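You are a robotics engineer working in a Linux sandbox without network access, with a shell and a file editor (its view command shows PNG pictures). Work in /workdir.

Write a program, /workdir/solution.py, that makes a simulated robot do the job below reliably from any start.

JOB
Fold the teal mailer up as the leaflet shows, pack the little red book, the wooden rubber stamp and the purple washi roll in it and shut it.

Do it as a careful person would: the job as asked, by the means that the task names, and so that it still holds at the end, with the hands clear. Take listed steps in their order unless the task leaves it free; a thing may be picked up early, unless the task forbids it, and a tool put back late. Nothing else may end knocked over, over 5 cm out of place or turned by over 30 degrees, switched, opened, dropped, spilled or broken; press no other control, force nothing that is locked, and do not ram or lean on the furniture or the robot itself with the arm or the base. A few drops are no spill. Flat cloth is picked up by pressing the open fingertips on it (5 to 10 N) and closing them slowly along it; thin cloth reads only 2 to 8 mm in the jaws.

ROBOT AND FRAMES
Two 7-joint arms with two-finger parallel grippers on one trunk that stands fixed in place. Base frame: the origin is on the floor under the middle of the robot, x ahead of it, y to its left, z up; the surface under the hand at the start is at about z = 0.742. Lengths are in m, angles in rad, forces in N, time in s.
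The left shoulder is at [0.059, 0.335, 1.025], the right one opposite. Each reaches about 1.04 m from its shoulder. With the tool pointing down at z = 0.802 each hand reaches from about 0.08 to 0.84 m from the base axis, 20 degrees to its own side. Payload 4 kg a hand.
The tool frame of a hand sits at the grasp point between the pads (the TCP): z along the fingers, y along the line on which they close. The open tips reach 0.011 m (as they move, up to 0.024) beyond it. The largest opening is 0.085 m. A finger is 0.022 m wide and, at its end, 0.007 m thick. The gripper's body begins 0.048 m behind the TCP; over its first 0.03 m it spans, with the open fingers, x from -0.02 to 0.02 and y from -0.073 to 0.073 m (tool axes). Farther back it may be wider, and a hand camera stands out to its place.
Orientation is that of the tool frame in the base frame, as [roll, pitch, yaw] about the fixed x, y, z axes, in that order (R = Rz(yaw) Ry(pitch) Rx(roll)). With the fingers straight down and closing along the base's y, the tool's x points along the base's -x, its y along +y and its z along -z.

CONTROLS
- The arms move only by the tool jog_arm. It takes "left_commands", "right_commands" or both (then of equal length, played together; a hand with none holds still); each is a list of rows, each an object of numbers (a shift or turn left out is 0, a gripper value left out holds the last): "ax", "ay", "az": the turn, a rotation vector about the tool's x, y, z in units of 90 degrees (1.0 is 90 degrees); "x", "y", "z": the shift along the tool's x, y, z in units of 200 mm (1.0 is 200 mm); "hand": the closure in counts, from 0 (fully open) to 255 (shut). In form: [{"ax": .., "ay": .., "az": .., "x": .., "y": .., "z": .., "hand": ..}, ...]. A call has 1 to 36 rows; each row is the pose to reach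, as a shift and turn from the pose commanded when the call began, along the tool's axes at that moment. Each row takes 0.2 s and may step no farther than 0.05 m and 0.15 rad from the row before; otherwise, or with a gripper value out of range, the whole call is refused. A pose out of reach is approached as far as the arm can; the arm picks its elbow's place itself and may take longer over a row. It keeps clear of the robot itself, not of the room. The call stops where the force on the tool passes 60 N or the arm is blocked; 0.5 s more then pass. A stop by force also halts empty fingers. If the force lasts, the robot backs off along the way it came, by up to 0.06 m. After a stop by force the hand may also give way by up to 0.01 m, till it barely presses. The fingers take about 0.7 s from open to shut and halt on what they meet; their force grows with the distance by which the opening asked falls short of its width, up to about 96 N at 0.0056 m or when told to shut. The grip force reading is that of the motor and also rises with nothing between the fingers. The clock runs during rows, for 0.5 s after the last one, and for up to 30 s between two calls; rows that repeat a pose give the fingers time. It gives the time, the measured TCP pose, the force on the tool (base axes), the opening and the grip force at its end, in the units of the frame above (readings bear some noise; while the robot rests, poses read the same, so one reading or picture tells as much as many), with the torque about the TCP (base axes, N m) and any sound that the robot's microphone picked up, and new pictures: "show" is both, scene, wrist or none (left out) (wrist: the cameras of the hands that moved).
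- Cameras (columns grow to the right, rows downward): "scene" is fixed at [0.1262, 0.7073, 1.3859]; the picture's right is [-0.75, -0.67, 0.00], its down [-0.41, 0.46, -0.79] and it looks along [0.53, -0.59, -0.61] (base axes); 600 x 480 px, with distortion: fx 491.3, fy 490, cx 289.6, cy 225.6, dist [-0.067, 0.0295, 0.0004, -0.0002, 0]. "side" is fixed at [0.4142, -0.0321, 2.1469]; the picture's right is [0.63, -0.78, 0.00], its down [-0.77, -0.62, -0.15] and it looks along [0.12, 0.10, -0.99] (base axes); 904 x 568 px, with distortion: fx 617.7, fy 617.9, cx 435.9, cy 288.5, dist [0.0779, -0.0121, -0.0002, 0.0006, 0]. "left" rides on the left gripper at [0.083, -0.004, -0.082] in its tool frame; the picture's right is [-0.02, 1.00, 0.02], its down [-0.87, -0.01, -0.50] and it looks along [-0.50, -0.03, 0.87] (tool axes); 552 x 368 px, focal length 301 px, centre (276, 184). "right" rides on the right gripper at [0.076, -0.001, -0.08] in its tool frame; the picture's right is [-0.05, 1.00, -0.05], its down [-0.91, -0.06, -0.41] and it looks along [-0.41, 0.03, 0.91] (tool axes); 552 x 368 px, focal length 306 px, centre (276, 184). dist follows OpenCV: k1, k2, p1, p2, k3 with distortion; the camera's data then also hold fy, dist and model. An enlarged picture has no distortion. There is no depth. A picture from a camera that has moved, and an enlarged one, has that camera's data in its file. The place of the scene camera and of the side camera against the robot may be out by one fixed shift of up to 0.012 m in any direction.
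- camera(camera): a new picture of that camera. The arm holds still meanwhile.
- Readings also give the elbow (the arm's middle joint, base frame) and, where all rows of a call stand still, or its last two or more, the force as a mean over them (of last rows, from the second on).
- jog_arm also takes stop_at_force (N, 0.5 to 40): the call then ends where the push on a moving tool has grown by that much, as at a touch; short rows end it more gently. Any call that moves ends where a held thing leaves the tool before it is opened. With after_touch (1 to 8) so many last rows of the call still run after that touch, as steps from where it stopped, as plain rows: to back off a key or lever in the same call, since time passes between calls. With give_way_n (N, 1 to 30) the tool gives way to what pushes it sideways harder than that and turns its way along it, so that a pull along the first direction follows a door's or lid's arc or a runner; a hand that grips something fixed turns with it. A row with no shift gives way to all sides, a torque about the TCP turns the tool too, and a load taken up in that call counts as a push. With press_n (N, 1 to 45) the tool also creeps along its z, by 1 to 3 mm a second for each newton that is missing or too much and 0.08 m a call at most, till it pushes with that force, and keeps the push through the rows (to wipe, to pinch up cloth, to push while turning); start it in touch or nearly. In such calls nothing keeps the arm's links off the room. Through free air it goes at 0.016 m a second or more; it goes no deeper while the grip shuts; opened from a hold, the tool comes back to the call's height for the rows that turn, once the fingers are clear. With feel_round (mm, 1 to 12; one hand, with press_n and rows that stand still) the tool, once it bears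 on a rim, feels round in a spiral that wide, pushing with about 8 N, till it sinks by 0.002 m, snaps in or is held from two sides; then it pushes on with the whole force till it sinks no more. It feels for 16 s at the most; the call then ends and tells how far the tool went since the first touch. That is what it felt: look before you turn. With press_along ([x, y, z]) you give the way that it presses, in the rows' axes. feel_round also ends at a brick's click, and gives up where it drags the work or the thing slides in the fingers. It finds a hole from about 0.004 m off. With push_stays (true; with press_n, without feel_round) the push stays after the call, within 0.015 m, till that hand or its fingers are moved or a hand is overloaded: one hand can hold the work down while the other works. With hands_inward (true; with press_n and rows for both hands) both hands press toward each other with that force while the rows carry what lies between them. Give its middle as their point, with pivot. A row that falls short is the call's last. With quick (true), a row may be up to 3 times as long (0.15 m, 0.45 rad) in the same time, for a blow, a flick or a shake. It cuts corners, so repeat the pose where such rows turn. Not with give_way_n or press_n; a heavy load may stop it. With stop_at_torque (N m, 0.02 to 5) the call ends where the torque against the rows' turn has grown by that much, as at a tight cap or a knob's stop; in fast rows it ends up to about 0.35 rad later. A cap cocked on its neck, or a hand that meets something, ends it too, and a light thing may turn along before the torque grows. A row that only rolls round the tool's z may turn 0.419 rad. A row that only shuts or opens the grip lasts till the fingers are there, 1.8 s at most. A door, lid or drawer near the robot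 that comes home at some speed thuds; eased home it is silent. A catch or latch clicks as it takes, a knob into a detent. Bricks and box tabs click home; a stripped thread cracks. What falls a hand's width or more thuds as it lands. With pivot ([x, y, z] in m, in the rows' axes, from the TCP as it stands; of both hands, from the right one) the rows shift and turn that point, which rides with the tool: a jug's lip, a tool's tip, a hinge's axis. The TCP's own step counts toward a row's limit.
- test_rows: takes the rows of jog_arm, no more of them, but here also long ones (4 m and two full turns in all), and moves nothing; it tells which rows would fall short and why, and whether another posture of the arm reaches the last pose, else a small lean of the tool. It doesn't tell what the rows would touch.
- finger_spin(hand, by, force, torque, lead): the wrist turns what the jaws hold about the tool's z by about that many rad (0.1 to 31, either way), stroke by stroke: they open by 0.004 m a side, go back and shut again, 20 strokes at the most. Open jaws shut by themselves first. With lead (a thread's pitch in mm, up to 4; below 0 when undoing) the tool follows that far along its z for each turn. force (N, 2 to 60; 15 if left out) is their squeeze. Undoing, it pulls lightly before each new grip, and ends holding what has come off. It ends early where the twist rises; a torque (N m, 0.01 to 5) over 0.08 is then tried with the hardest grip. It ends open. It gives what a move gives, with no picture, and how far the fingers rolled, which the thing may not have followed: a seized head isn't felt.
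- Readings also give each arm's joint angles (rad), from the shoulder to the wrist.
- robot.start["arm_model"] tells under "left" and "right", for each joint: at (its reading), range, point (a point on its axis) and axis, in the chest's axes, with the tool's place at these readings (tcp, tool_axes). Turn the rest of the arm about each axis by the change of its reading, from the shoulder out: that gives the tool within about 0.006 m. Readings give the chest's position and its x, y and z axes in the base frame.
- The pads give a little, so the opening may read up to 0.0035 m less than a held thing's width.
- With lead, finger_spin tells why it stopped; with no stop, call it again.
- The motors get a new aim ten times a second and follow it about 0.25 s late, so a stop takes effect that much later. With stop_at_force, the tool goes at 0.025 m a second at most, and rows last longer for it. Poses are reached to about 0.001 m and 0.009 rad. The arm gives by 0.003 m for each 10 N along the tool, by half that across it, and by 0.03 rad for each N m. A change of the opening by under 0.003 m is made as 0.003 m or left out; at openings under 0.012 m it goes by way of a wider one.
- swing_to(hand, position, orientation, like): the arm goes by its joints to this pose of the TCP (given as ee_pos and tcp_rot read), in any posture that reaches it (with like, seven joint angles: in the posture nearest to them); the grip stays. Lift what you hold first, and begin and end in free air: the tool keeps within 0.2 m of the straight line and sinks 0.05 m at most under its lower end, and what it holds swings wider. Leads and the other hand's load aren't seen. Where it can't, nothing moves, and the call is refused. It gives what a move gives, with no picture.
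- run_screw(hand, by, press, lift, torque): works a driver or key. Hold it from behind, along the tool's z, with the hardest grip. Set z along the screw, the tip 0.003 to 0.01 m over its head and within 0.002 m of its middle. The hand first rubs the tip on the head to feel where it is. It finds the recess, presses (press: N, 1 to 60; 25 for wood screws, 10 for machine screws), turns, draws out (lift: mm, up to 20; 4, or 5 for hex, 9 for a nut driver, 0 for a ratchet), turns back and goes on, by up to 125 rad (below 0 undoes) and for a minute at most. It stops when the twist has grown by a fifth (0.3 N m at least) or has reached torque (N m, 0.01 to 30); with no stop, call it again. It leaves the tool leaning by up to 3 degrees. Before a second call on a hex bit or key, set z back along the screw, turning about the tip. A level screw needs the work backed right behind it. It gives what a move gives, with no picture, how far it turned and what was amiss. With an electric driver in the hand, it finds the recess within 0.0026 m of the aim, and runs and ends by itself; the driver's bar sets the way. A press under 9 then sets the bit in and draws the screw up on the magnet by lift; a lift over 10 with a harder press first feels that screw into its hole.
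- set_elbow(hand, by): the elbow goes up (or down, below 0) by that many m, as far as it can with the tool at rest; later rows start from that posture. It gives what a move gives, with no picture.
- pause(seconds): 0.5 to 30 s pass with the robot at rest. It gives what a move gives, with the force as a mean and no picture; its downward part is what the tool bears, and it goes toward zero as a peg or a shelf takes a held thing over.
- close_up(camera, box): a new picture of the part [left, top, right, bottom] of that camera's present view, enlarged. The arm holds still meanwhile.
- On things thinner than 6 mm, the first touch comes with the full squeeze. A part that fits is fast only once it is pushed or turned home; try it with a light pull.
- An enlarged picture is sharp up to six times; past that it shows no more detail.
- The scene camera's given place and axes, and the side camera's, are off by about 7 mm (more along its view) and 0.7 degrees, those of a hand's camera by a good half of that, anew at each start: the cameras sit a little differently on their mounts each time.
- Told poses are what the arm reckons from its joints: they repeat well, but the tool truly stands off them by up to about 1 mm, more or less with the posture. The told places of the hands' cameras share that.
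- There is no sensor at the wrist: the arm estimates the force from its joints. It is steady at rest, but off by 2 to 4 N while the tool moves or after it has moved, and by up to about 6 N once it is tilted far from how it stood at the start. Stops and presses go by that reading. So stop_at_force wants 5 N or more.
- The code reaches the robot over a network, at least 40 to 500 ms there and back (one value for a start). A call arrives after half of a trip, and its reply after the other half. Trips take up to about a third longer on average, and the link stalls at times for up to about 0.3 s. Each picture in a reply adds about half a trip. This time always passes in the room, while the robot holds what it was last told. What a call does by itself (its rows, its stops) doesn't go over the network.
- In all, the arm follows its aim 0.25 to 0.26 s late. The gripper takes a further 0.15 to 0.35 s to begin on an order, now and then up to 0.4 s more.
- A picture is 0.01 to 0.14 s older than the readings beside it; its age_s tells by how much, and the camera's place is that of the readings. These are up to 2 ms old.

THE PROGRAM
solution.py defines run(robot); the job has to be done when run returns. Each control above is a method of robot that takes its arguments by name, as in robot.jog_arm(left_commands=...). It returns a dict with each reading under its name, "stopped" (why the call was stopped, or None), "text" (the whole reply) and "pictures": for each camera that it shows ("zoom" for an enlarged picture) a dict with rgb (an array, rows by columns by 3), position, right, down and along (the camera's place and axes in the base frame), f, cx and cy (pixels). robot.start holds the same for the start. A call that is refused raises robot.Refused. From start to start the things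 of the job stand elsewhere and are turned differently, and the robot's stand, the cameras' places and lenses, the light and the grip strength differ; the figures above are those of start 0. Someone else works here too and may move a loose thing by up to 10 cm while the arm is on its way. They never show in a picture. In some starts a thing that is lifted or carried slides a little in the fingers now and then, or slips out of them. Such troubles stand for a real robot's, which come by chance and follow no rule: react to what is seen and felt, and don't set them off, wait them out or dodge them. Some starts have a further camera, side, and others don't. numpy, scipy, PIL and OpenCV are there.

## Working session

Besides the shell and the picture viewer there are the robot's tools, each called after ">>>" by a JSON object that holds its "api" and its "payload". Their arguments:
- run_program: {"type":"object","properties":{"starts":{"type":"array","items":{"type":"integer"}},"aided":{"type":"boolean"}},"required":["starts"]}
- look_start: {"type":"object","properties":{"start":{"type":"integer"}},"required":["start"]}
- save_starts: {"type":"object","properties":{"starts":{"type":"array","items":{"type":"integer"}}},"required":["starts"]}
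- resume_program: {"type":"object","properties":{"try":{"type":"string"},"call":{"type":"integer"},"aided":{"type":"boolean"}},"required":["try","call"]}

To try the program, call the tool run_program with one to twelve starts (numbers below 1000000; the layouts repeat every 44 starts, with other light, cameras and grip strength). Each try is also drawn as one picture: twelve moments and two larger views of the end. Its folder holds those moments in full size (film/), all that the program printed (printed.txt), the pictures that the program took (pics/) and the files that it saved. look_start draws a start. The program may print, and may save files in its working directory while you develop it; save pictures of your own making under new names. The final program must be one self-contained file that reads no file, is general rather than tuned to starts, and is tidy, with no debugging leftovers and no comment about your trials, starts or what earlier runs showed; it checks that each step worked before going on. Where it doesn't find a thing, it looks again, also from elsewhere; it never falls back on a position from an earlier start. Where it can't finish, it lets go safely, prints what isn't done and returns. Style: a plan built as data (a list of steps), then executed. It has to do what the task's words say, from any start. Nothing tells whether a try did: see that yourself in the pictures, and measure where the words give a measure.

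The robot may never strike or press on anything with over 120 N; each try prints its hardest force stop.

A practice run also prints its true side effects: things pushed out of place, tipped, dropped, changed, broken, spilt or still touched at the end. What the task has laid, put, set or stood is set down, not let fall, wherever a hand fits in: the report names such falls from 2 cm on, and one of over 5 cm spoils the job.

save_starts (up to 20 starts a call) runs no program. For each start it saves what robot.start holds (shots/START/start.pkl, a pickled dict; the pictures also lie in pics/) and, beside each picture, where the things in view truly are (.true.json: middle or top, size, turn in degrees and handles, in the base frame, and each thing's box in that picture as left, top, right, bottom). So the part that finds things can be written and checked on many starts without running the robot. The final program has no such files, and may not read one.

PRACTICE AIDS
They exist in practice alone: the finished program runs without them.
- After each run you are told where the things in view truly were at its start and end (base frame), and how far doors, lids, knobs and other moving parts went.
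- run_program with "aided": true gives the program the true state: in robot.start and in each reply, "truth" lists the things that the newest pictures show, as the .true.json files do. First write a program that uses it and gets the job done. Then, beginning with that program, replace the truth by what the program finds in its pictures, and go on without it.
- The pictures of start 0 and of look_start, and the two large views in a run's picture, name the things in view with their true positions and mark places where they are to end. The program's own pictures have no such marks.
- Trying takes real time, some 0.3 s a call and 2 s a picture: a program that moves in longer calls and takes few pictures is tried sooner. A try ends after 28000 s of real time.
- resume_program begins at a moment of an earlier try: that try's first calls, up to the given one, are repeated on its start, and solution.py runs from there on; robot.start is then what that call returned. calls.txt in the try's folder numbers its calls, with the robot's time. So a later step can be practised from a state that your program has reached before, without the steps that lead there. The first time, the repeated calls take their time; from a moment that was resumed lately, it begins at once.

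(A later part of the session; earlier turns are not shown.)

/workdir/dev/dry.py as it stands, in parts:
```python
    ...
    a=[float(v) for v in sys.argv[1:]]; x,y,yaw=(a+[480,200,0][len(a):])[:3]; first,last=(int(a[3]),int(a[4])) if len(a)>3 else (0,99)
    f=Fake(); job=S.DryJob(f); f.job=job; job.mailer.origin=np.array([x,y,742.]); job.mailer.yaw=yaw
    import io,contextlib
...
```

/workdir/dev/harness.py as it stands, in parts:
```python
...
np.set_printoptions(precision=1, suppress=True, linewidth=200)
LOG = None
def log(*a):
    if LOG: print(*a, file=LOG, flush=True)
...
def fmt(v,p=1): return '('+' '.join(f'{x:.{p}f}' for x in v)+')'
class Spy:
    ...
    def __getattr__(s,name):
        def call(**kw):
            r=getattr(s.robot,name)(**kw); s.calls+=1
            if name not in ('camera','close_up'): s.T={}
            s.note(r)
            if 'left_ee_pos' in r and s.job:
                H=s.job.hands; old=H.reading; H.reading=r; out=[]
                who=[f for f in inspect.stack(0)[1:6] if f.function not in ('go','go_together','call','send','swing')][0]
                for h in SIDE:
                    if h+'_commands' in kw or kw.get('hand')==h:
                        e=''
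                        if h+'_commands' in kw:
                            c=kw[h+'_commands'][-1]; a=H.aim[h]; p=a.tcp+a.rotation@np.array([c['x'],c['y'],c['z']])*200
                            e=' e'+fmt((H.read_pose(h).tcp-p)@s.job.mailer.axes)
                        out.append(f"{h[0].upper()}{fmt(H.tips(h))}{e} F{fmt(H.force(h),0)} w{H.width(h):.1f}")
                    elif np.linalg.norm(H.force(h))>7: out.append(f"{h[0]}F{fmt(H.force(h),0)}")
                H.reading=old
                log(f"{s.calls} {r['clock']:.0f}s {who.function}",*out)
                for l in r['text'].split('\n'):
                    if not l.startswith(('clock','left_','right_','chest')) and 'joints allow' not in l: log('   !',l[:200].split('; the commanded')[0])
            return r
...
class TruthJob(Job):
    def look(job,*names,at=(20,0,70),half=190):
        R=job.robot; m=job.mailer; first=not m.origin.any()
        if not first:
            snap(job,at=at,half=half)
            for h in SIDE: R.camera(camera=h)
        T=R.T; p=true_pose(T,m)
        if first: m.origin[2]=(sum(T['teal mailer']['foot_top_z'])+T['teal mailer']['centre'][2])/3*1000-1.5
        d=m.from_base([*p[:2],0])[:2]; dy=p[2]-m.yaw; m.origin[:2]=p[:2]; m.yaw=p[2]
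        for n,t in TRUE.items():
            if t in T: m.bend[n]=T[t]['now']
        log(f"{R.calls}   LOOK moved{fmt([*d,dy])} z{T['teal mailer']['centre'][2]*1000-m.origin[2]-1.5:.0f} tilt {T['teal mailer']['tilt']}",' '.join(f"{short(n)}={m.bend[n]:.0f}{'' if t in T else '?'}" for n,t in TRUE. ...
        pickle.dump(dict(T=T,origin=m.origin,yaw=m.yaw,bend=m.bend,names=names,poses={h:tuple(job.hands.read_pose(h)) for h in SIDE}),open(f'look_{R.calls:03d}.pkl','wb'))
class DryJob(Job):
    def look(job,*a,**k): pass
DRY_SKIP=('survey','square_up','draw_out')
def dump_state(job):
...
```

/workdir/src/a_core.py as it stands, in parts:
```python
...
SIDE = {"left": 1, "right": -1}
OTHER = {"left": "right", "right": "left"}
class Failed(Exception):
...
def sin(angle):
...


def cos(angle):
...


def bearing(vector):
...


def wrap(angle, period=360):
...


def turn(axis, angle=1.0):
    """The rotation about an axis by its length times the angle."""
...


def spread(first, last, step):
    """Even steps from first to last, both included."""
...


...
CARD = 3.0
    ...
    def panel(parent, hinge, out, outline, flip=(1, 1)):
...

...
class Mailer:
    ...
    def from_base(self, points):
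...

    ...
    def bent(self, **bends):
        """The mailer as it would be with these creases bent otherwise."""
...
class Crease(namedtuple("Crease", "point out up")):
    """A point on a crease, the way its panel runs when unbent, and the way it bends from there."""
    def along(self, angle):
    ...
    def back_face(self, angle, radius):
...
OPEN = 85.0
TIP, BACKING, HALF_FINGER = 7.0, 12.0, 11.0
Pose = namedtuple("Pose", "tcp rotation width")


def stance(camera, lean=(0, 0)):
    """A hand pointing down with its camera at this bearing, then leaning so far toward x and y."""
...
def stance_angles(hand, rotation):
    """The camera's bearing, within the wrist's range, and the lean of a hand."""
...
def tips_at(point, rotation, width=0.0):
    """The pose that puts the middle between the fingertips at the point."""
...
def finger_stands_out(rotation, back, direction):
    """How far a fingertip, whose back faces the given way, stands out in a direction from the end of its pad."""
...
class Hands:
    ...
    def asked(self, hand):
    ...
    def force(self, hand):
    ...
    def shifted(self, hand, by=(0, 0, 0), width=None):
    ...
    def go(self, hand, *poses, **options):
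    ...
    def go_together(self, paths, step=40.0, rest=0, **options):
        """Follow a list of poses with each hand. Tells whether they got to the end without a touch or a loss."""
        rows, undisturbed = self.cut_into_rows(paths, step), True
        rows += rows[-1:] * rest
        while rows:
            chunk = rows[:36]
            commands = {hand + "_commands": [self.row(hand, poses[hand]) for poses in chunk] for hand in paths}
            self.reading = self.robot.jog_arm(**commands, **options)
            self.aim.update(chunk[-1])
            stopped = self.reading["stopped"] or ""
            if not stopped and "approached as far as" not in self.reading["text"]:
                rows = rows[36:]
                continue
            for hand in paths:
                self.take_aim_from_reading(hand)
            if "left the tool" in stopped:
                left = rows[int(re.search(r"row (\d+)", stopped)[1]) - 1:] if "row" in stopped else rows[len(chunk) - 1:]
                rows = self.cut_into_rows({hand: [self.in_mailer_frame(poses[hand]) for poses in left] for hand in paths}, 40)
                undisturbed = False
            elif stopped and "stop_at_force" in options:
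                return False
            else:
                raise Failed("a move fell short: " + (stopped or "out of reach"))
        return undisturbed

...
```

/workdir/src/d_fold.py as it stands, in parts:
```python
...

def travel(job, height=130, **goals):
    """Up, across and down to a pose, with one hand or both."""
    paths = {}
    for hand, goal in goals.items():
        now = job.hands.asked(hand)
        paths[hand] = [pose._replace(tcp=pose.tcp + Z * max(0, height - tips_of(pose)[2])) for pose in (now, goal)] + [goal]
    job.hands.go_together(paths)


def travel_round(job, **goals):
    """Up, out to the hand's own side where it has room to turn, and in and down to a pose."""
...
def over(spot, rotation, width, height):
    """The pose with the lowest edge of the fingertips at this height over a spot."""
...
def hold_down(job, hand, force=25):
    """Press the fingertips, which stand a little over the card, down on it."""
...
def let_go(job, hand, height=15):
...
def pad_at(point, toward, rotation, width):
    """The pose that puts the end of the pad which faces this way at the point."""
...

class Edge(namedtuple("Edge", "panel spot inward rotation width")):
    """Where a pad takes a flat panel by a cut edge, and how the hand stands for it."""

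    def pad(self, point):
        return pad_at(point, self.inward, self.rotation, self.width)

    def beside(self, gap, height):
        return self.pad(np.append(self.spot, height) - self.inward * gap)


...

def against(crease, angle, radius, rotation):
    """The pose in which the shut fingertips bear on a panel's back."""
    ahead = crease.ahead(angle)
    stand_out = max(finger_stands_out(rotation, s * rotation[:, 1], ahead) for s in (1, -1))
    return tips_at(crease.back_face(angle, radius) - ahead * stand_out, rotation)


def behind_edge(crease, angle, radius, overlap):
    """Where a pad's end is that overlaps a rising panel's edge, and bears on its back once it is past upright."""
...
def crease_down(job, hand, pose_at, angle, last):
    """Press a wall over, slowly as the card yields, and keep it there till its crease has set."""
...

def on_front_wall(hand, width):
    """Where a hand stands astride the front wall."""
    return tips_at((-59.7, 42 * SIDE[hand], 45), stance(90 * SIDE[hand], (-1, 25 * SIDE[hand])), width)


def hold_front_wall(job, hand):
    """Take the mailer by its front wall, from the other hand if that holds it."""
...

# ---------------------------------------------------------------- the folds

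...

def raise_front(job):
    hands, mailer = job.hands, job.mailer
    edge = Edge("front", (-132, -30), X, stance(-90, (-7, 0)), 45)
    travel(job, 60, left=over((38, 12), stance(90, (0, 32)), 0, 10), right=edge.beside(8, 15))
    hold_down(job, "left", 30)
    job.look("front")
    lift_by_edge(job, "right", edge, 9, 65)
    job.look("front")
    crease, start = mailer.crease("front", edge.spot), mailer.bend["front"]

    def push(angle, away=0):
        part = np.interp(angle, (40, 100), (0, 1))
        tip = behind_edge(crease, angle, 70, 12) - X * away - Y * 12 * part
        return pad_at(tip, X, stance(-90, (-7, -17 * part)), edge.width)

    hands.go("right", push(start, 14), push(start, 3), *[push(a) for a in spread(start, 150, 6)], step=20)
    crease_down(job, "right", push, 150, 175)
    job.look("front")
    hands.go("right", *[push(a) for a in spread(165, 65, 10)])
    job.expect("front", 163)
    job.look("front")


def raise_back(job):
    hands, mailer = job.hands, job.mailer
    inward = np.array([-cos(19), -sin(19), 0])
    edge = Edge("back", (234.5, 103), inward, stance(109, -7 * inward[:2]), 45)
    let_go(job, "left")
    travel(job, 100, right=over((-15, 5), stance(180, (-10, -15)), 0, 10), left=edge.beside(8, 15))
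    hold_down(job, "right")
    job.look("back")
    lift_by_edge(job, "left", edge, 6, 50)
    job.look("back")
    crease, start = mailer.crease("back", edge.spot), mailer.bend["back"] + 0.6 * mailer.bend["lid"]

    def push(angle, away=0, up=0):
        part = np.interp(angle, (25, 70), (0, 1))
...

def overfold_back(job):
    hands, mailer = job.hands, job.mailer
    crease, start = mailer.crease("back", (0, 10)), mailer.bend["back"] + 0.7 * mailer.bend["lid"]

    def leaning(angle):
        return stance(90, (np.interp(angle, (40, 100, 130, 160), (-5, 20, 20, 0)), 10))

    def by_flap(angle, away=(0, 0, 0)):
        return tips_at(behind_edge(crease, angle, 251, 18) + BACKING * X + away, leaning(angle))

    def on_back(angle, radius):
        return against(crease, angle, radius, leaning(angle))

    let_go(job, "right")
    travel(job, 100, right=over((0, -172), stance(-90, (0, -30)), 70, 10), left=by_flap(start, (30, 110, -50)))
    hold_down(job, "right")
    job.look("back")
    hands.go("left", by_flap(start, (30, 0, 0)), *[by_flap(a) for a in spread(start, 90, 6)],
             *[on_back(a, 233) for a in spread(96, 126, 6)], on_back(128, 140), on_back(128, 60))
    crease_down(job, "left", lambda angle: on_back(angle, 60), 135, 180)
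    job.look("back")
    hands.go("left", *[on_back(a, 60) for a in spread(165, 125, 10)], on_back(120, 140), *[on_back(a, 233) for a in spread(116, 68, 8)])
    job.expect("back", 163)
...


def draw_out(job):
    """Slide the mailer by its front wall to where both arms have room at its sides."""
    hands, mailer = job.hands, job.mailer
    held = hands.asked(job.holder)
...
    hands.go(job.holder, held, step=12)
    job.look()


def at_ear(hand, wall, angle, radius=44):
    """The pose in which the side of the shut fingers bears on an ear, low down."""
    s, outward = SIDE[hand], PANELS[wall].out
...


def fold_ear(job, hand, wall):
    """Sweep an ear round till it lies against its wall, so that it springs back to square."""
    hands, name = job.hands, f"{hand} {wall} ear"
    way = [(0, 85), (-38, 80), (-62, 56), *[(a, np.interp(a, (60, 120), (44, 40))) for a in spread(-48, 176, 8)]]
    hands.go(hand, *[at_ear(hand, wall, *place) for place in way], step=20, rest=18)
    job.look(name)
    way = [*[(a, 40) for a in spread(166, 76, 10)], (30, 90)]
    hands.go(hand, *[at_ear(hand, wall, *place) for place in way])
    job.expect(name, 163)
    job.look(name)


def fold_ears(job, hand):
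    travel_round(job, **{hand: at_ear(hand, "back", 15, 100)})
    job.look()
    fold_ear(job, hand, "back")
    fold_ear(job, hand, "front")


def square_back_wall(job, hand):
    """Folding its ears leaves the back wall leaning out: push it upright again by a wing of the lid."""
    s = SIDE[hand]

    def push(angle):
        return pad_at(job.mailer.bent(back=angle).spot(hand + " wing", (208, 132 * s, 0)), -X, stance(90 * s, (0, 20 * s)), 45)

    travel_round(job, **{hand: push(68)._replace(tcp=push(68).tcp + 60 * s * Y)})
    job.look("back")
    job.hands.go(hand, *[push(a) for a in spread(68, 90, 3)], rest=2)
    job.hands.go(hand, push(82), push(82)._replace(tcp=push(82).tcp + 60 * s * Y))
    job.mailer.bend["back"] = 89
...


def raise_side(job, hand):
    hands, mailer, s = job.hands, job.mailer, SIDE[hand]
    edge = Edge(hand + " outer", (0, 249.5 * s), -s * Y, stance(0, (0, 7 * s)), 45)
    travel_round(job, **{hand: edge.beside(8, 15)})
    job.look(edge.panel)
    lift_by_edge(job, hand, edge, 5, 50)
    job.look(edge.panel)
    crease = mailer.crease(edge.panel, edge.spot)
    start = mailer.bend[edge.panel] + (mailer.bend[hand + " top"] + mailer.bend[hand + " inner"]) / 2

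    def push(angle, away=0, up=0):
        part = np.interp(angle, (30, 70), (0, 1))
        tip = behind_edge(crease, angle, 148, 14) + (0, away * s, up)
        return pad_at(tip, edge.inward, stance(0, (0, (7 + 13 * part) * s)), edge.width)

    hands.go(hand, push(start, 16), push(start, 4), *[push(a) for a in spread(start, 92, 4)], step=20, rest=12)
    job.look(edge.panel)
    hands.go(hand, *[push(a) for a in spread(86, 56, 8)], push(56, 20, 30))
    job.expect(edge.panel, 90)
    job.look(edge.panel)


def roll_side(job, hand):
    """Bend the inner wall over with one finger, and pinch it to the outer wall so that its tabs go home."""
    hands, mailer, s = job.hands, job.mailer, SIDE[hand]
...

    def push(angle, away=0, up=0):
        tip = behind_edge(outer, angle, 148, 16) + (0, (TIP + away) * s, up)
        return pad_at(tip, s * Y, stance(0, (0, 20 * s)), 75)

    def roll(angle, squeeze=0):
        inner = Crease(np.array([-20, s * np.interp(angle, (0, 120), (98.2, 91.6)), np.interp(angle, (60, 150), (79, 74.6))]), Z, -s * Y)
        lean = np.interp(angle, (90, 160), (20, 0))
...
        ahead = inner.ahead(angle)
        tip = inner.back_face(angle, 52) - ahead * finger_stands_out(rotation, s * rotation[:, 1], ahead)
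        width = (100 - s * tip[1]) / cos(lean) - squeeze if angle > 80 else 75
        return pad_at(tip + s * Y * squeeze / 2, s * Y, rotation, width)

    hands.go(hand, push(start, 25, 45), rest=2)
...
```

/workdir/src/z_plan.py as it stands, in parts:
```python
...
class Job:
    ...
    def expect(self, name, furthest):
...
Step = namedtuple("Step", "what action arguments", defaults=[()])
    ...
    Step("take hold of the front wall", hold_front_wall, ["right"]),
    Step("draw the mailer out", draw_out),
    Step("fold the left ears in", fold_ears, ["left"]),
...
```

View /tmp/a.png

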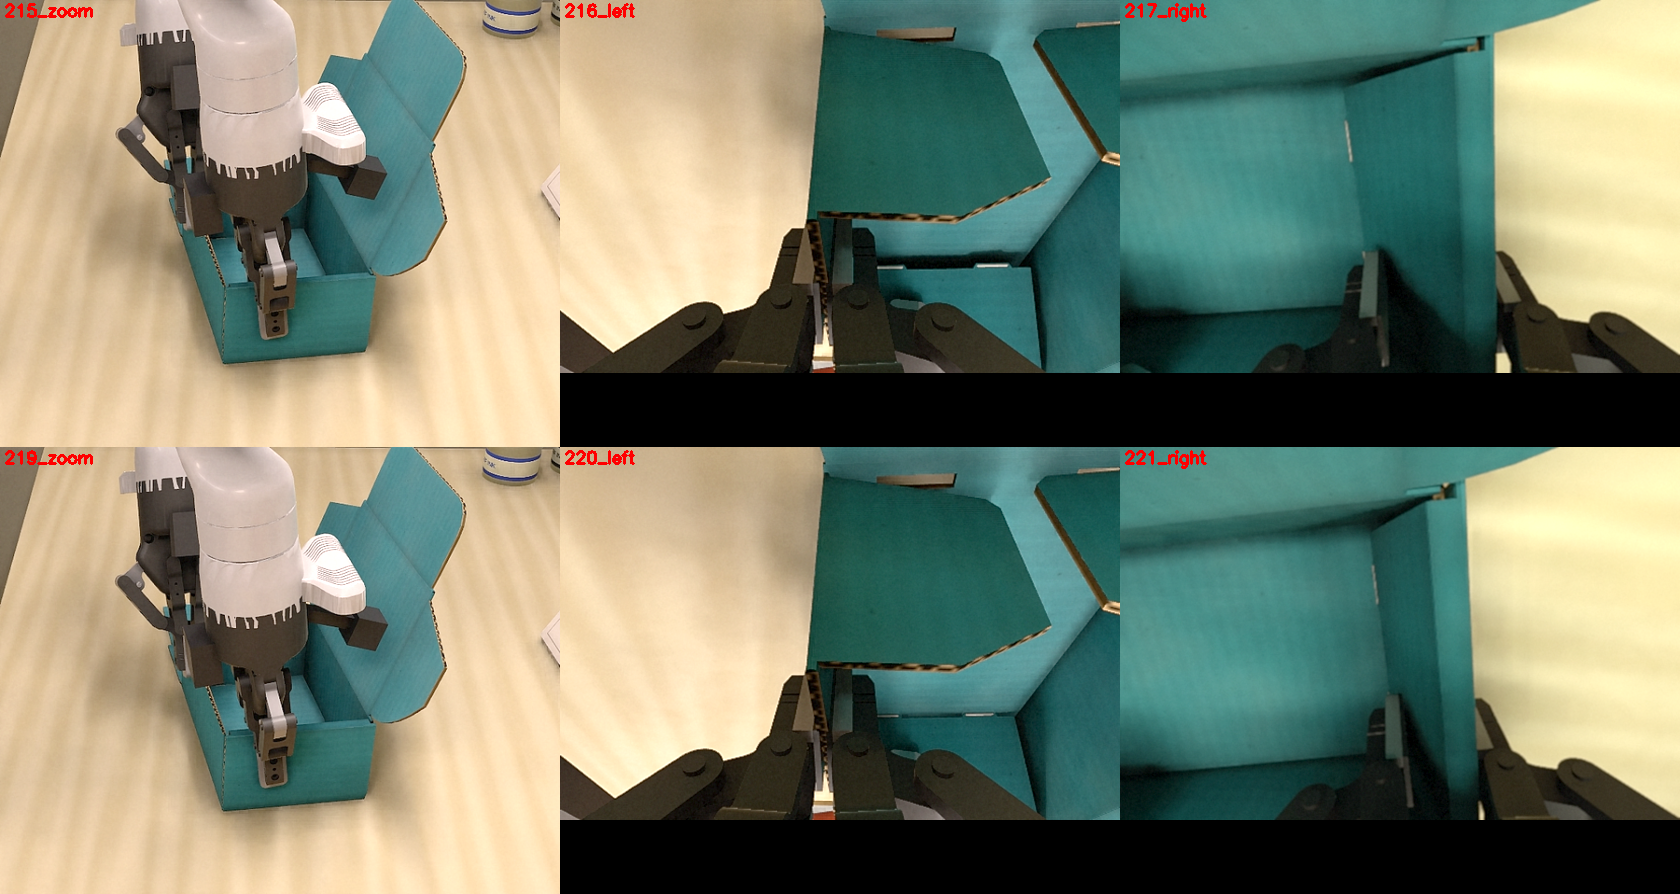

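```bash
cd /workdir && cp -r src /tmp/src_v1 && python3 - <<'E'
s=open('src/d_fold.py').read()
def between(s,a,b,new):
    i=s.index(a); j=s.index(b,i) if b else len(s); return s[:i]+new+s[j:]
s=between(s,'class Edge(','def against(','''class Edge(namedtuple("Edge", "panel spot inward leaning")):
    """Where a pad takes a flat panel by a cut edge, and how the hand stands at each angle of the panel."""

    def pad(self, point, angle=0):
        return pad_at(point, self.inward, self.leaning(angle), 45)

    def beside(self, gap, height):
        return self.pad(np.append(self.spot, height) - self.inward * gap)


def take_edge(job, hand, edge, push, overlap):
    """Press a pad against a cut edge. Returns the pose for each angle of the panel as it is raised.

    The pad circles below the crease, so the edge first rises by friction and then slides up the pad.
    """
    hands, inward = job.hands, edge.inward
    hands.go(hand, edge.beside(6, -0.8), edge.beside(3, -0.8), step=5)
    free, depth = hands.force(hand), -3.0
    for _ in range(8):
        missing = push - (free - hands.force(hand)) @ inward
        if missing < 1:
            break
        depth += np.clip(0.9 * missing, 2, 7)
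        hands.go(hand, edge.beside(-depth, -0.8), step=3)
    crease = job.mailer.crease(edge.panel, edge.spot)
    radius = (np.append(edge.spot, 0) + inward * depth - crease.point) @ crease.out

    def pose_at(angle):
        eased = np.interp(angle, (30, 80), (0, depth - 3))
        tip = behind_edge(crease, angle, radius + eased, overlap)
        return edge.pad(np.maximum(tip, (-np.inf, -np.inf, -0.5 if angle < 90 else -np.inf)), angle)

    return pose_at


''')
s=between(s,'def on_front_wall(','# ---------------------------------------------------------------- the folds','''def hold_front_wall(job, hand, aside=1.0):
    """Take the mailer by its front wall, from the other hand if that holds it."""
    hands, other, s = job.hands, OTHER[hand], SIDE[hand]

    def astride(width):
        return tips_at((-59.7, 42 * aside * s, 45), stance(90 * s, (-1, 25 * aside * s)), width)

    ready = moved(astride(44), -8 * X if job.mailer.bend["front"] < 86 else 0)
    if job.holder:
        travel_round(job, **{hand: ready})
    else:
        travel(job, 100, **{hand: ready})
    hands.go(hand, *map(astride, spread(40, 0.7, 5)), rest=4)
    if job.holder:
        hands.go(other, hands.shifted(other, width=30), rest=4)
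    hands.go(hand, hands.shifted(hand, -4 * Z))
    job.holder = hand
    job.look()


def leave_front_wall(job):
    hands, hand = job.hands, job.holder
    hands.go(hand, hands.shifted(hand, 3 * Z), hands.shifted(hand, 3 * Z, 30), rest=4)
    hands.go(hand, hands.shifted(hand, 45 * Z), hands.shifted(hand, (-70, 0, 70)), hands.shifted(hand, (-70, 170 * SIDE[hand], 90)))
    job.holder = None


''')
s=s.replace('''def travel(job''','''def moved(pose, by):
    return pose._replace(tcp=pose.tcp + by)


def travel(job''',1)
s=between(s,'def raise_front(','def overfold_back(','''def raise_front(job):
    hands = job.hands
    edge = Edge("front", (-132, -38), X, lambda angle: stance(-90, (-7, np.interp(angle, (40, 100), (0, -17)))))
    travel(job, 60, left=over((38, 12), stance(90, (0, 32)), 0, 10), right=edge.beside(8, 15))
    hold_down(job, "left", 30)
    job.look("front")
    pose_at = take_edge(job, "right", edge, 8, 12)
    hands.go("right", *map(pose_at, spread(9, 150, 4.5)))
    crease_down(job, "right", pose_at, 150, 175)
    job.look("front")
    hands.go("right", *map(pose_at, spread(165, 65, 10)))
    job.expect("front", 163)
    job.look("front")


def raise_back(job):
    hands = job.hands

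    def leaning(angle):
        part = np.interp(angle, (30, 75), (0, 1))
        return stance(109 - 19 * part, (7, 2 + 23 * part))

    edge = Edge("back", (234.5, 103), np.array([-cos(19), -sin(19), 0]), leaning)
    let_go(job, "left")
    travel(job, 100, right=over((-15, 5), stance(180, (-10, -15)), 0, 10), left=edge.beside(8, 15))
    hold_down(job, "right")
    job.look("back")
    pose_at = take_edge(job, "left", edge, 5, 14)
    hands.go("left", *map(pose_at, spread(4, 98, 3)), rest=12)
    job.look("back")
    hands.go("left", *map(pose_at, spread(90, 56, 8)), moved(pose_at(56), (25, 0, 30)))
    job.expect("back", 88)
    job.look("back")


''')
s=between(s,'def draw_out(','def at_ear(','''def draw_out(job):
    """Slide the mailer by its front wall to where both arms have room at its sides."""
    hands, mailer = job.hands, job.mailer
    held = hands.asked(job.holder)
    hands.go(job.holder, moved(held, 4 * Z))
    mailer.origin[:2], mailer.yaw = (500, max(230, job.tray[1] + 365)), 10
    hands.go(job.holder, moved(held, 4 * Z), moved(held, 4 * Z), held, step=12)
    job.look()


''')
s=between(s,'def fold_ear(','def square_back_wall(','''def fold_ear(job, hand, wall):
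    """Sweep an ear round till it lies against its wall, so that it springs back to square."""
    hands, name = job.hands, f"{hand} {wall} ear"
    way = [(0, 85), (-34, 88), (-50, 68), (-40, 50), *[(a, np.interp(a, (-30, 120), (47, 40))) for a in spread(-30, 176, 8)]]
    hands.go(hand, *[at_ear(hand, wall, *place) for place in way], step=20, rest=18)
    job.look(name)
    way = [*[(a, 40) for a in spread(166, 76, 10)], (30, 90)]
    hands.go(hand, *[at_ear(hand, wall, *place) for place in way])
    job.expect(name, 163)
    job.look(name)


def fold_ears(job, hand):
    outside = at_ear(hand, "back", 15, 100)
    travel_round(job, **{hand: outside})
    job.look()
    if job.mailer.bend["back"] > 85:
        inside = [tips_at((x, 84 * SIDE[hand], 42), outside.rotation) for x in (15, 54, 30)]
        job.hands.go(hand, *inside, outside, step=20)
        job.mailer.bend["back"] = 83
        job.look()
    fold_ear(job, hand, "back")
    fold_ear(job, hand, "front")


''')
s=s.replace('push(68)._replace(tcp=push(68).tcp + 60 * s * Y)','moved(push(68), 60 * s * Y)').replace('push(82)._replace(tcp=push(82).tcp + 60 * s * Y)','moved(push(82), 60 * s * Y)')
s=between(s,'def raise_side(',None,'''def raise_side(job, hand):
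    hands, s = job.hands, SIDE[hand]
    edge = Edge(hand + " outer", (0, 249.5 * s), -s * Y, lambda angle: stance(0, (0, s * np.interp(angle, (30, 70), (7, 20)))))
    travel_round(job, **{hand: edge.beside(8, 15)})
    job.look(edge.panel)
    pose_at = take_edge(job, hand, edge, 4, 14)
    hands.go(hand, *map(pose_at, spread(5, 92, 3.5)), rest=10)
    job.look(edge.panel)
    hands.go(hand, *map(pose_at, spread(86, 56, 8)), moved(pose_at(56), (0, 20 * s, 30)))
    job.expect(edge.panel, 90)
    job.look(edge.panel)


def roll_side(job, hand):
    """Bend the inner wall over with one finger, and pinch it to the outer wall so that its tabs go home."""
    hands, mailer, s = job.hands, job.mailer, SIDE[hand]
    outer, start = mailer.crease(hand + " outer", (-20, 0)), mailer.bend[hand + " outer"]

    def push(angle, away=0, up=0):
        tip = behind_edge(outer, angle, 148, 16) + (0, (TIP + away) * s, up)
        return pad_at(tip, s * Y, stance(0, (0, 20 * s)), 75)

    def roll(angle, squeeze=0):
        height = np.interp(angle, (60, 140, 158, 175), (79, 74.6, 74.6, 80))
        inner = Crease(np.array([-20, s * np.interp(angle, (0, 120), (98.2, 91.6)), height]), Z, -s * Y)
        lean = np.interp(angle, (90, 150, 158, 175), (20, -4, -4, 1))
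        rotation = stance(0, (np.interp(angle, (0, 80), (0, -8)), lean * s))
        ahead = inner.ahead(angle)
        tip = inner.back_face(angle, 61) - ahead * finger_stands_out(rotation, s * rotation[:, 1], ahead)
        width = (100 - s * tip[1]) / cos(lean) - 37 * sin(min(lean, 0)) - squeeze if angle > 80 else 75
        return pad_at(tip + s * Y * squeeze / 2, s * Y, rotation, width)

    hands.go(hand, push(start, 25, 45), rest=2)
    hands.go(hand, push(start, 25), *map(push, spread(start, 90, 6)), *map(roll, spread(10, 90, 8)), step=20)
    hands.go(hand, *map(roll, spread(90, 156, 3)))
    job.look(hand + " inner")
    hands.go(hand, *map(roll, spread(159, 177, 3)), roll(180, 2.5), rest=6)
    job.look(hand + " inner")
    hands.go(hand, hands.shifted(hand, width=35), rest=4)
    pressing = over((-15, 92 * s), stance(0), 0, 90)
    hands.go(hand, hands.shifted(hand, 75 * Z), pressing, rest=4)
    job.look(hand + " inner")
    hands.go(hand, moved(pressing, -24 * Z), step=4, rest=3)
    job.look(hand + " inner")
    hands.go(hand, moved(pressing, 10 * Z), step=10)
    mailer.bend.update({f"{hand} {part}": 90 for part in ("outer", "top", "inner", "front ear", "back ear")})
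    job.look(hand + " inner")
''')
open('src/d_fold.py','w').write(s)

open('src/e_pack.py','w').write('''
# ---------------------------------------------------------------- packing

TRAY = 6.0
Thing = namedtuple("Thing", "middle yaw length width height")
Berth = namedtuple("Berth", "spot lean")
BERTHS = {"book": Berth((4, 12), -5), "stamp": Berth((-22, -20), 0), "roll": Berth((28, -18), -11)}


def pick(job, name):
    """Take a thing from the tray with the right hand, across its width."""
    hands, thing = job.hands, job.find(name)
    camera = 100 + wrap(thing.yaw - job.mailer.yaw - 100, 180)
    rotation = turn(Z, camera - 180) @ stance(180, (BERTHS[name].lean, 0))
    spot = job.mailer.from_base(thing.middle)[:2]

    def astride(width, height=TRAY + 3):
        return over(spot, rotation, width, height)

    wide = min(OPEN, thing.width + 18)
    travel(job, 110, right=astride(wide, 45))
    hands.go("right", astride(wide), *map(astride, spread(wide, thing.width - 2, 4)), step=12, rest=4)
    hands.go("right", hands.shifted("right", 100 * Z), step=25)
    job.look()
    return thing


def pack(job, name):
    hands, berth = job.hands, BERTHS[name]
    thing = pick(job, name)
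    down = over(berth.spot, stance(180, (berth.lean, 0)), hands.asked("right").width, CARD + 3)
    above = moved(down, (min(0, -15 - berth.spot[0]), 0, 100))
    hands.go("right", moved(above, -200 * Y), above, moved(down, 70 * Z), moved(down, 8 * Z), step=25)
    hands.go("right", moved(down, -3 * Z), step=3, stop_at_force=5)
    hands.go("right", hands.shifted("right", width=thing.width + 7), rest=4)
    job.look()
    if name == "book":
        push_book_aside(job, thing)
    hands.go("right", hands.shifted("right", 60 * Z), above._replace(width=hands.asked("right").width), step=25)
    job.look()


def push_book_aside(job, book):
    """The open hand fits only in the middle of the box, so the book is slid to the left wall."""
    hands, rotation = job.hands, stance(180, (-5, 0))
    stop = tips_at((0, 105, 25), stance(12, (0, 54)))
    hands.go("left", moved(stop, (0, 60, 90)), moved(stop, 30 * Y), stop)
    behind = over((4, BERTHS["book"].spot[1] - book.width / 2 - BACKING - 3), rotation, 0, CARD + 8)
    ahead = over((4, 77 - book.width - TIP), rotation, 0, CARD + 8)
    hands.go("right", hands.shifted("right", 25 * Z), hands.shifted("right", 30 * Z), hands.shifted("right", 30 * Z, 0), rest=5)
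    hands.go("right", moved(behind, 18 * Z), behind, ahead, moved(ahead, -8 * Y), step=8)
    hands.go("left", moved(stop, (0, 80, 60)))
''')

open('src/f_shut.py','w').write('''
# ---------------------------------------------------------------- shutting

def fold_wing(job, hand):
    """Roll a wing round with one finger and pinch it toward the lid, so that it springs back to square."""
    hands, mailer, s, name = job.hands, job.mailer, SIDE[hand], hand + " wing"
    crease = mailer.crease(name, (188, 0))
    rotation = turn(Y, 90 - mailer.bend["back"] - mailer.bend["lid"]) @ stance(90 * s, (0, 55 * s))
    back = rotation[:, 1] * np.sign(rotation[:, 1] @ crease.up)

    def roll(angle, radius=None):
        ahead = crease.ahead(angle)
        tip = crease.back_face(angle, radius or np.interp(angle, (80, 150), (48, 32))) - ahead * finger_stands_out(rotation, back, ahead)
        width = (tip - crease.point) @ crease.up + CARD / 2 + np.interp(angle, (95, 125), (14, 0)) if angle > 90 else 64
        return pad_at(tip, -crease.up, rotation, width)

    hands.go(hand, moved(roll(-20), 70 * s * Y))
    job.look(name)
    hands.go(hand, *map(roll, spread(-20, 100, 8)), *map(roll, spread(105, 160, 5)), step=20, rest=18)
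    job.look(name)
    hands.go(hand, *map(roll, spread(150, 70, 8)), roll(40, 110))
    job.expect(name, 168)
    job.look(name)


def at_flap(mailer, lid, flap, width=0.0):
    """Where the right hand is that holds the tuck flap from the side."""
    state = mailer.bent(lid=lid, flap=flap)
    crease = state.crease("flap")
    rotation = np.column_stack([crease.along(flap), np.cross(Y, crease.along(flap)), Y])
    return tips_at(state.spot("flap", (293, -58, CARD / 2)), rotation, width)


def fold_flap(job):
    hands, mailer = job.hands, job.mailer
    lid = mailer.bend["lid"]
    astride = at_flap(mailer, lid, 0, 60)
    hands.go("right", moved(astride, -110 * Y), moved(astride, -50 * Y))
    job.look("flap")
    hands.go("right", *[at_flap(mailer, lid, 0, width) for width in spread(60, 0.7, 6)], step=20, rest=4)
    hands.go("right", *[at_flap(mailer, lid, flap, 0.7) for flap in spread(0, 94, 5)])
    mailer.bend["flap"] = 94
    job.look("flap")


def astride_ridge(mailer, lid, flap):
    """Where the left hand is that has one fingertip on the lid and one on the tuck flap."""
    state = mailer.bent(lid=lid, flap=flap)
    on_lid, on_flap = state.spot("lid", (196, 15, 0)), state.spot("flap", (288, 15, 0))
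    span = on_lid - on_flap
    return tips_at((on_lid + on_flap) / 2, stance(90, (-bearing(span[::2]), 0)), np.linalg.norm(span))


def shut_lid(job):
    """Lower the lid by its flap, squeeze the flap in behind the front wall and press the lid home."""
    hands, mailer = job.hands, job.mailer
    leave_front_wall(job)
    mailer.bend["back"] = 90
    hands.go("right", *[at_flap(mailer, lid, 94, 0.7) for lid in spread(mailer.bend["lid"], 44, 2.5)])
    mailer.bend["lid"] = 44
    job.look("lid")
    astride = astride_ridge(mailer, 44, 94)
    hands.go("left", moved(astride, (0, 150, 70)), moved(astride, 70 * Z), moved(astride, 20 * Z))
    hands.go("left", astride, step=5)
    hands.go("right", hands.shifted("right", width=9), rest=6)
    hands.go("right", hands.shifted("right", -40 * Y), hands.shifted("right", (0, -110, 60)), step=12)
    job.look("lid")
    hands.go("left", *[astride_ridge(mailer, 44, flap) for flap in spread(94, 114, 5)], rest=3)
    job.look("lid")
    hands.go("left", *[astride_ridge(mailer, lid, 114) for lid in spread(44, 65, 1.5)])
    mailer.bend.update(lid=65, flap=110)
    job.look("lid")
    lean, width = stance_angles("left", hands.asked("left").rotation)[1], hands.asked("left").width

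    def on_lid(lid, width):
        return pad_at(mailer.bent(lid=lid).spot("lid", (196, 15, 0)), -X, stance(90, (np.interp(lid, (65, 85), (lean, 0)), 0)), width)

    hands.go("left", *[on_lid(65, w) for w in spread(width, 80, 4)], rest=2)
    job.look("lid")
    hands.go("left", *[on_lid(lid, 80) for lid in spread(65, 95, 1.5)], rest=15)
    mailer.bend.update(lid=90, flap=90)
    job.look("lid")
    hands.go("left", hands.shifted("left", 20 * Z), hands.shifted("left", (0, 100, 120)), step=15)
    job.look("lid")
''')
s=open('src/z_plan.py').read()
s=s[:s.rindex(']')]+'''    Step("let go of the front wall", leave_front_wall),
    Step("pack the book", pack, ["book"]),
    Step("pack the stamp", pack, ["stamp"]),
    Step("pack the washi roll", pack, ["roll"]),
    Step("take hold of the front wall", hold_front_wall, ["right", 0.5]),
    Step("fold the left wing in", fold_wing, ["left"]),
    Step("let go of the front wall", leave_front_wall),
    Step("take hold of the front wall", hold_front_wall, ["left", 0.5]),
    Step("fold the right wing in", fold_wing, ["right"]),
    Step("fold the tuck flap in", fold_flap),
    Step("shut the lid", shut_lid),
]
'''
open('src/z_plan.py','w').write(s)

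s=open('src/a_core.py').read()
s=s.replace('''            if "left the tool" in stopped:''','''            if not stopped and all(float(m) < 0.008 and float(rad) < 0.1 for m, rad in SHORT.findall(self.reading["text"])):
                rows = rows[36:]
            elif "left the tool" in stopped:''')
s=s.replace('''Pose = namedtuple("Pose", "tcp rotation width")
''','''Pose = namedtuple("Pose", "tcp rotation width")
SHORT = re.compile(r"short by ([\\d.]+) m and ([\\d.]+) rad")
''')
open('src/a_core.py','w').write(s)
s=open('dev/harness.py').read()
s=s.replace('''class DryJob(Job):
''','''    def find(job,name):
        R=job.robot; n=NAMES[name]
        if n not in R.T: R.camera(camera='scene')
        t=R.T[n]; sz=np.array(t['size'])*1000; log('NOTE',t)
        return Thing(np.array(t['centre'])*1000,t['yaw'] if name!='roll' else 180,*sz)
NAMES={'book':'little red book','stamp':'wooden rubber stamp','roll':'purple washi roll'}
class DryJob(Job):
    def find(job,name): return Thing(np.array([{'book':690,'stamp':500,'roll':330}[name],-150,755.]),{'book':25,'stamp':195,'roll':180}[name],*{'book':(80,60,16),'stamp':(48,42,17),'roll':(52,52,16)}[name])
''')
s=s.replace("w{H.width(h):.1f}\")","w{H.width(h):.1f}\"+(f\" g{r[h+'_gripper_force']:.0f}\" if r[h+'_gripper_force']>2 and H.width(h)>.5 else '')+(' T'+fmt(np.array(r[h+'_wrist_torque'])@s.job.mailer.axes) if np.linalg.norm(r[h+'_wrist_torque'])>.9 else '')+(' J'+fmt(r[h+'_joint angles']) if r['stopped'] or 'approached as' in r['text'] else ''))")
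s=s.replace('''if abs(m.bend[n])>1.5))''','''if abs(m.bend[n]-SHOWN.get(n,0))>1.5 and not SHOWN.update({n:m.bend[n]})),*[k+fmt([*m.from_base(np.array(T[n]['centre'])*1000),wrap(T[n]['yaw']-m.yaw,180)],0) for k,n in NAMES.items() if n in T and np.linalg.norm(np.array(T[n]['centre'])-SHOWN.get(k,0))>.0015 and not SHOWN.update({k:T[n]['centre']})])''').replace("LOG = None\n","LOG = None; SHOWN={}\n")
open('dev/harness.py','w').write(s)
E
dev/b2; python3 dev/dry.py 500 250 10 2 99 | cut -c1-210 | awk '/^[0-9]/{n=$1} n==2||n==3||n==5||n==7||n>=14'
```

```text
2 raise the front wall
  t= 11.3 l n= 4 floor:-2(pad1@1)
  t= 12.6 l n= 2 floor:0(pad1@0)
  t= 14.5 r n= 5 front:3(pad-1@3)
  t= 16.0 r n= 3 front:-1(pad1@0)
  t= 17.1 r n= 1 front:-2(pad1@0)
  t= 24.6 r n=33 front:-2(pad1@0)
  t= 35.1 r n= 6 floor:2(pad1@2)
  t= 41.2 r n=26 floor:1(pad1@0)
3 raise the back wall
  t= 45.8 l n= 3 floor:0(pad1@0)
  t= 57.1 r n= 4 floor:-2(pad-1@2)
  t= 58.4 r n= 2 floor:1(pad-1@0)
  t= 60.3 l n= 5 lid:4(pad-1@3) left wing:2(pad1@4)
  t= 61.6 l n= 2 lid:4(pad-1@0) left wing:-1(pad1@0)
  t= 62.7 l n= 1 lid:4(pad-1@0) left wing:-2(pad1@0)
  t= 70.8 l n=36 lid:4(pad-1@0) left wing:-2(pad1@0)
5 take hold of the front wall
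  t=134.2 r n=13 front:-1(pad1@8)
  t=135.3 r n= 1 front:-1(pad1@0)
7 fold the left ears in
  t=144.7 l n=16 back:-5(pad-1@7) left back ear:-5(inner-1@7) left wing:-3(knuckle1@7)
  t=152.8 l n=36 left wing:-2(link1@7) left back ear:-5(pad1@12)
  t=168.5 l n=36 left front ear:-4(pad1@15)
  t=173.4 l n=20 front:-2(inner-1@1) left front ear:-6(link-1@1)
  t=176.7 l n=12 front:4(inner-1@0) left front ear:-1(link-1@0)
14 raise the left outer wall
  t=297.7 l n= 5 left inner:2(pad-1@4)
  t=299.0 l n= 2 left inner:-2(pad-1@1)
  t=300.1 l n= 1 left inner:-2(pad-1@0)
  t=308.2 l n=36 left inner:-2(pad-1@0)
15 roll the left inner wall in
  t=317.9 l n=24 left inner:-3(backing1@4) left front ear:3(pad-1@22)
  t=323.4 l n=23 left front ear:3(pad-1@0) lid:4(camera@17) left wing:4(camera@17)
  t=327.1 l n=14 lid:4(camera@0) left front ear:2(inner-1@0) left outer:4(pad-1@0) left wing:4(camera@0)
  t=329.0 l n= 5 lid:4(camera@0) left outer:-2(pad-1@0) left wing:4(camera@0)
  t=331.5 l n= 8 lid:-2(camera@3) flap:-4(camera@3) left wing:4(camera@3)
  t=334.2 l n= 9 lid:-6(camera@2) flap:-4(camera@0) left wing:-8(camera@5) left front ear:-3(pad-1@5)
  t=335.9 l n= 4 lid:-6(camera@0) flap:-4(camera@0) left front ear:3(pad-1@0) left wing:-6(camera@0)
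16 let go of the front wall
  t=338.0 r n= 6 front:-1(pad1@0)
17 pack the book
  t=357.9 r n=34 HANDS (-15, 'link1/palm') HANDS-ARMS -29
  t=359.6 r n= 4 HANDS (-5, 'body/link1') HANDS-ARMS -29 floor:0(pad1@3)
  t=361.5 r n= 5 HANDS (-5, 'body/link1') HANDS-ARMS -29 floor:3(pad1@0)
  t=364.6 l n=11 HANDS (-1, 'link1/body') HANDS-ARMS 11 left front ear:4(pad1@10) left outer:0(pad1@10)
18 pack the stamp
  t=390.3 r n= 4 floor:0(pad1@3)
  t=392.2 r n= 5 floor:1(pad1@0)
19 pack the washi roll
  t=397.8 r n=14 LIMIT (0.14, 'rj4') short 0
  t=401.3 r n=13 LIMIT (0.11, 'rj4') short 0 j6=0.03
  t=403.0 r n= 4 LIMIT (0.13, 'rj4') short 0
  t=410.6 r n= 4 floor:0(pad1@3)
  t=412.5 r n= 5 floor:2(pad1@0) right top:4(link-1@0) right inner:4(link-1@0)
20 take hold of the front wall
  t=427.3 r n=13 front:-1(pad1@8)
  t=428.4 r n= 1 front:-1(pad1@0)
21 fold the left wing in
  t=439.6 l n=36 left wing:-6(palm@28) lid:0(pad1@23)
  t=443.1 l n=13 lid:0(pad1@0) left wing:-6(palm@0)
  t=446.6 l n=13 lid:0(pad1@0) left wing:-6(palm@0)
22 let go of the front wall
  t=448.7 r n= 6 front:-1(pad1@0)
23 take hold of the front wall
  t=454.1 l n= 9 left wing:-7(knuckle1@4)
  t=457.6 l n=13 front:-1(pad-1@8)
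  t=458.7 l n= 1 front:-1(pad-1@0)
24 fold the right wing in
  t=469.1 r n=36 right wing:-6(palm@28) lid:0(pad-1@23)
  t=472.6 r n=13 lid:0(pad-1@0) right wing:-6(palm@0)
  t=476.1 r n=13 lid:0(pad-1@0) right wing:-6(palm@0)
25 fold the tuck flap in
  t=486.3 r n=17 flap:-1(pad1@12)
  t=491.2 r n=20 LIMIT (0.0, 'rj7') short 0 flap:-5(pad1@1) right wing:3(backing-1@19)
26 shut the lid
  t=493.3 l n= 6 front:-1(pad-1@0)
  t=504.1 r n=36 LIMIT (0.0, 'rj2') short 20 flap:-5(pad1@2) right wing:-1(backing-1@6)
  t=515.8 l n= 4 lid:0(pad1@3) flap:0(pad-1@3)
  t=518.1 r n= 7 flap:3(pad-1@0) right wing:-1(backing-1@0)
  t=521.4 r n=12 flap:3(pad-1@0) right wing:-1(backing-1@0)
  t=523.9 l n= 8 lid:0(pad1@0) flap:-5(pad-1@2)
  t=527.8 l n=15 LIMIT (0.13, 'lj7') short 0 lid:-6(inner1@14) flap:-6(inner1@14)
  t=530.7 l n=10 LIMIT (0.16, 'lj7') short 0 j6=0.08 lid:0(pad1@0) flap:-2(pad-1@0) front:0(pad-1@2)
  t=538.8 l n=36 LIMIT (0.19, 'lj7') short 0 j6=0.08 lid:-4(pad1@4)
  t=542.1 l n=12 lid:4(pad1@0)
time 542.0999999999999
```

```bash
cd /workdir && cat > dev/ed.py <<'E'
def sub(path,*pairs):
    path='/workdir/'+path; s=open(path).read()
    for a,b in zip(pairs[::2],pairs[1::2]):
        assert s.count(a)>=1,('missing',a); s=s.replace(a,b)
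    open(path,'w').write(s)
def between(path,a,b,new):
    path='/workdir/'+path; s=open(path).read(); i=s.index(a); j=s.index(b,i) if b else len(s); open(path,'w').write(s[:i]+new+s[j:])
E
PYTHONPATH=dev python3 - <<'E'
from ed import *
sub('src/d_fold.py','pressing = over((-15, 92 * s), stance(0), 0, 90)','pressing = over((-5, 92 * s), stance(0, (-17, -8 * s)), 0, 90)',
'    hands.go(hand, moved(pressing, 10 * Z), step=10)\n','    hands.go(hand, pressing, tips_at((-40, 240 * s, 120), stance(0, (0, 15 * s))), step=20)\n',
'        travel(job, 100, **{hand: ready})\n','        hands.go(hand, moved(ready, (-70, 120 * s, 90)), moved(ready, (-40, 0, 60)), moved(ready, 40 * Z), ready)\n')
sub('src/e_pack.py','100 + wrap(thing.yaw - job.mailer.yaw - 100, 180)','70 + wrap(thing.yaw - job.mailer.yaw - 70, 180)')
sub('dev/harness.py',"else 180,*sz","else 110,*sz","'roll':180}","'roll':110}")
sub('src/f_shut.py','np.column_stack([crease.along(flap), np.cross(Y, crease.along(flap)), Y])','np.column_stack([-crease.along(flap), np.cross(crease.along(flap), Y), Y])','(196, 15, 0)','(186, 10, 0)','(288, 15, 0)','(283, 10, 0)')
E
dev/b2; python3 dev/dry.py 500 250 10 15 99 | cut -c1-210 | grep -vE "^  t=[ 0-9.]+ [lr] n=[ 0-9]+ (front|floor):-?[0-9]\(pad[^ ]*$"; P="500 230 10;500 300 10" dev/d4 5 99; dev/d4 2 4
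```

```text
15 roll the left inner wall in
  t=319.5 l n=24 left inner:-3(backing1@4) left front ear:3(pad-1@22)
  t=325.0 l n=23 left front ear:3(pad-1@0) lid:4(camera@17) left wing:4(camera@17)
  t=328.7 l n=14 lid:4(camera@0) left front ear:2(inner-1@0) left outer:4(pad-1@0) left wing:4(camera@0)
  t=330.6 l n= 5 lid:4(camera@0) left outer:-2(pad-1@0) left wing:4(camera@0)
  t=335.8 l n= 9 left front ear:2(pad-1@5)
  t=338.9 l n=11 left inner:1(pad-1@8)
16 let go of the front wall
17 pack the book
  t=367.4 l n=10 HANDS (26, 'pad1/knuckle1') left front ear:4(pad1@9) left outer:0(pad1@9)
18 pack the stamp
19 pack the washi roll
  t=420.3 r n= 5 floor:2(pad1@0) right top:4(link-1@0) right inner:4(link-1@0)
20 take hold of the front wall
21 fold the left wing in
  t=448.2 l n=36 left wing:-6(palm@28) lid:0(pad1@23)
  t=451.7 l n=13 lid:0(pad1@0) left wing:-6(palm@0)
  t=455.2 l n=13 lid:0(pad1@0) left wing:-6(palm@0)
22 let go of the front wall
23 take hold of the front wall
24 fold the right wing in
  t=478.5 r n=36 right wing:-6(palm@28) lid:0(pad-1@23)
  t=482.0 r n=13 lid:0(pad-1@0) right wing:-6(palm@0)
  t=485.5 r n=13 lid:0(pad-1@0) right wing:-6(palm@0)
25 fold the tuck flap in
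  t=492.1 r n=17 flap:-1(pad1@12)
  t=497.0 r n=20 flap:-5(pad-1@1) right wing:3(backing1@19)
26 shut the lid
  t=507.3 r n=23 flap:-5(pad-1@2) right wing:-1(backing1@6)
  t=511.9 l n= 4 lid:0(pad1@3) flap:0(pad-1@3)
  t=514.2 r n= 7 flap:3(pad-1@0) right wing:-1(backing1@0)
  t=517.5 r n=12 flap:3(pad-1@0) right wing:-1(backing1@0)
  t=520.0 l n= 8 lid:0(pad1@0) flap:-5(pad-1@2)
  t=523.9 l n=15 lid:-4(pad1@5) flap:-4(pad-1@0)
  t=526.6 l n= 9 lid:0(pad1@0) flap:-2(pad-1@0)
  t=534.7 l n=36 lid:-4(pad1@6)
time 537.9999999999999
-- 500 230 10
17   t=367.4 l n=10 HANDS (26, 'pad1/knuckle1')
-- 500 300 10
10   t=233.2 r n=12 LIMIT (0.17, 'rj4') short 0
17   t=360.9 r n=34 LIMIT (0.0, 'rj6') short 283
17   t=362.6 r n= 4 LIMIT (0.0, 'rj6') short 285
17   t=364.5 r n= 5 LIMIT (0.0, 'rj6') short 285
17   t=367.4 l n=10 HANDS (26, 'pad1/knuckle1')
17   t=369.9 r n= 8 LIMIT (0.0, 'rj6') short 280
17   t=374.0 r n=16 LIMIT (0.0, 'rj6') short 262
17   t=377.4 r n= 5 LIMIT (0.0, 'rj6') short 235
18   t=383.3 r n=25 LIMIT (0.0, 'rj6') short 237
18   t=396.4 r n=35 LIMIT (0.05, 'rj6') short 181
18   t=398.1 r n= 4 LIMIT (0.17, 'rj4') short 79
18   t=400.0 r n= 5 LIMIT (0.17, 'rj4') short 75
18   t=401.9 r n= 5 LIMIT (0.0, 'rj6') short 199
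19   t=405.8 r n=15 LIMIT (0.0, 'rj6') short 199
19   t=417.1 r n=26 LIMIT (0.17, 'rj4') short 74
19   t=418.8 r n= 4 LIMIT (0.17, 'rj4') short 16
19   t=420.7 r n= 5 LIMIT (0.17, 'rj4') short 11
19   t=422.8 r n= 6 LIMIT (0.17, 'rj4') short 61
21   t=440.5 l n=11 LIMIT (0.19, 'lj6') short 0
-- 415 222 22
-- 420 300 18
-- 512 225 22
-- 475 300 22
```

```bash
cd /workdir && PYTHONPATH=dev python3 - <<'E'
from ed import *
sub('src/d_fold.py','''def draw_out(job):
    """Slide the mailer by its front wall to where both arms have room at its sides."""''','''def slide_mailer(job, x, y, yaw, from_tray):
    """Slide the mailer by its front wall to where both arms have room at its sides."""''','(500, max(230, job.tray[1] + 365)), 10','(x, max(y, job.tray[1] + from_tray)), yaw')
sub('src/z_plan.py','draw_out)','slide_mailer, [500, 230, 10, 365])','''    Step("let go of the front wall", leave_front_wall),
    Step("pack the book"''','''    Step("draw the box to the tray", slide_mailer, [490, 200, 0, 270]),
    Step("let go of the front wall", leave_front_wall),
    Step("pack the book"''')
sub('dev/harness.py',",'draw_out'","")
sub('dev/dry.py',"job.mailer.yaw=yaw","job.mailer.yaw=yaw; job.tray=np.array([x+75,y-365,750])")
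E
dev/b2; P="420 230 20;480 310 20" dev/d4 5 99
```

```text
-- 420 230 20
18   t=374.0 l n= 9 HANDS (26, 'pad1/knuckle1')
-- 480 310 20
10   t=236.2 r n=12 LIMIT (0.17, 'rj4') short 45
18   t=374.2 l n= 9 HANDS (26, 'pad1/knuckle1')
```

```bash
cd /workdir && PYTHONPATH=dev python3 - <<'E'
from ed import *
sub('src/d_fold.py','-X, stance(90 * s, (0, 20 * s)), 45)','-X, stance(90 * s, (0, 35 * s)), 45)','for a in spread(68, 90, 3)]','for a in spread(68, 89, 3)]')
E
dev/b2; P="420 230 20;480 310 20" dev/d4 10 11
```

```text
-- 420 230 20
-- 480 310 20
```

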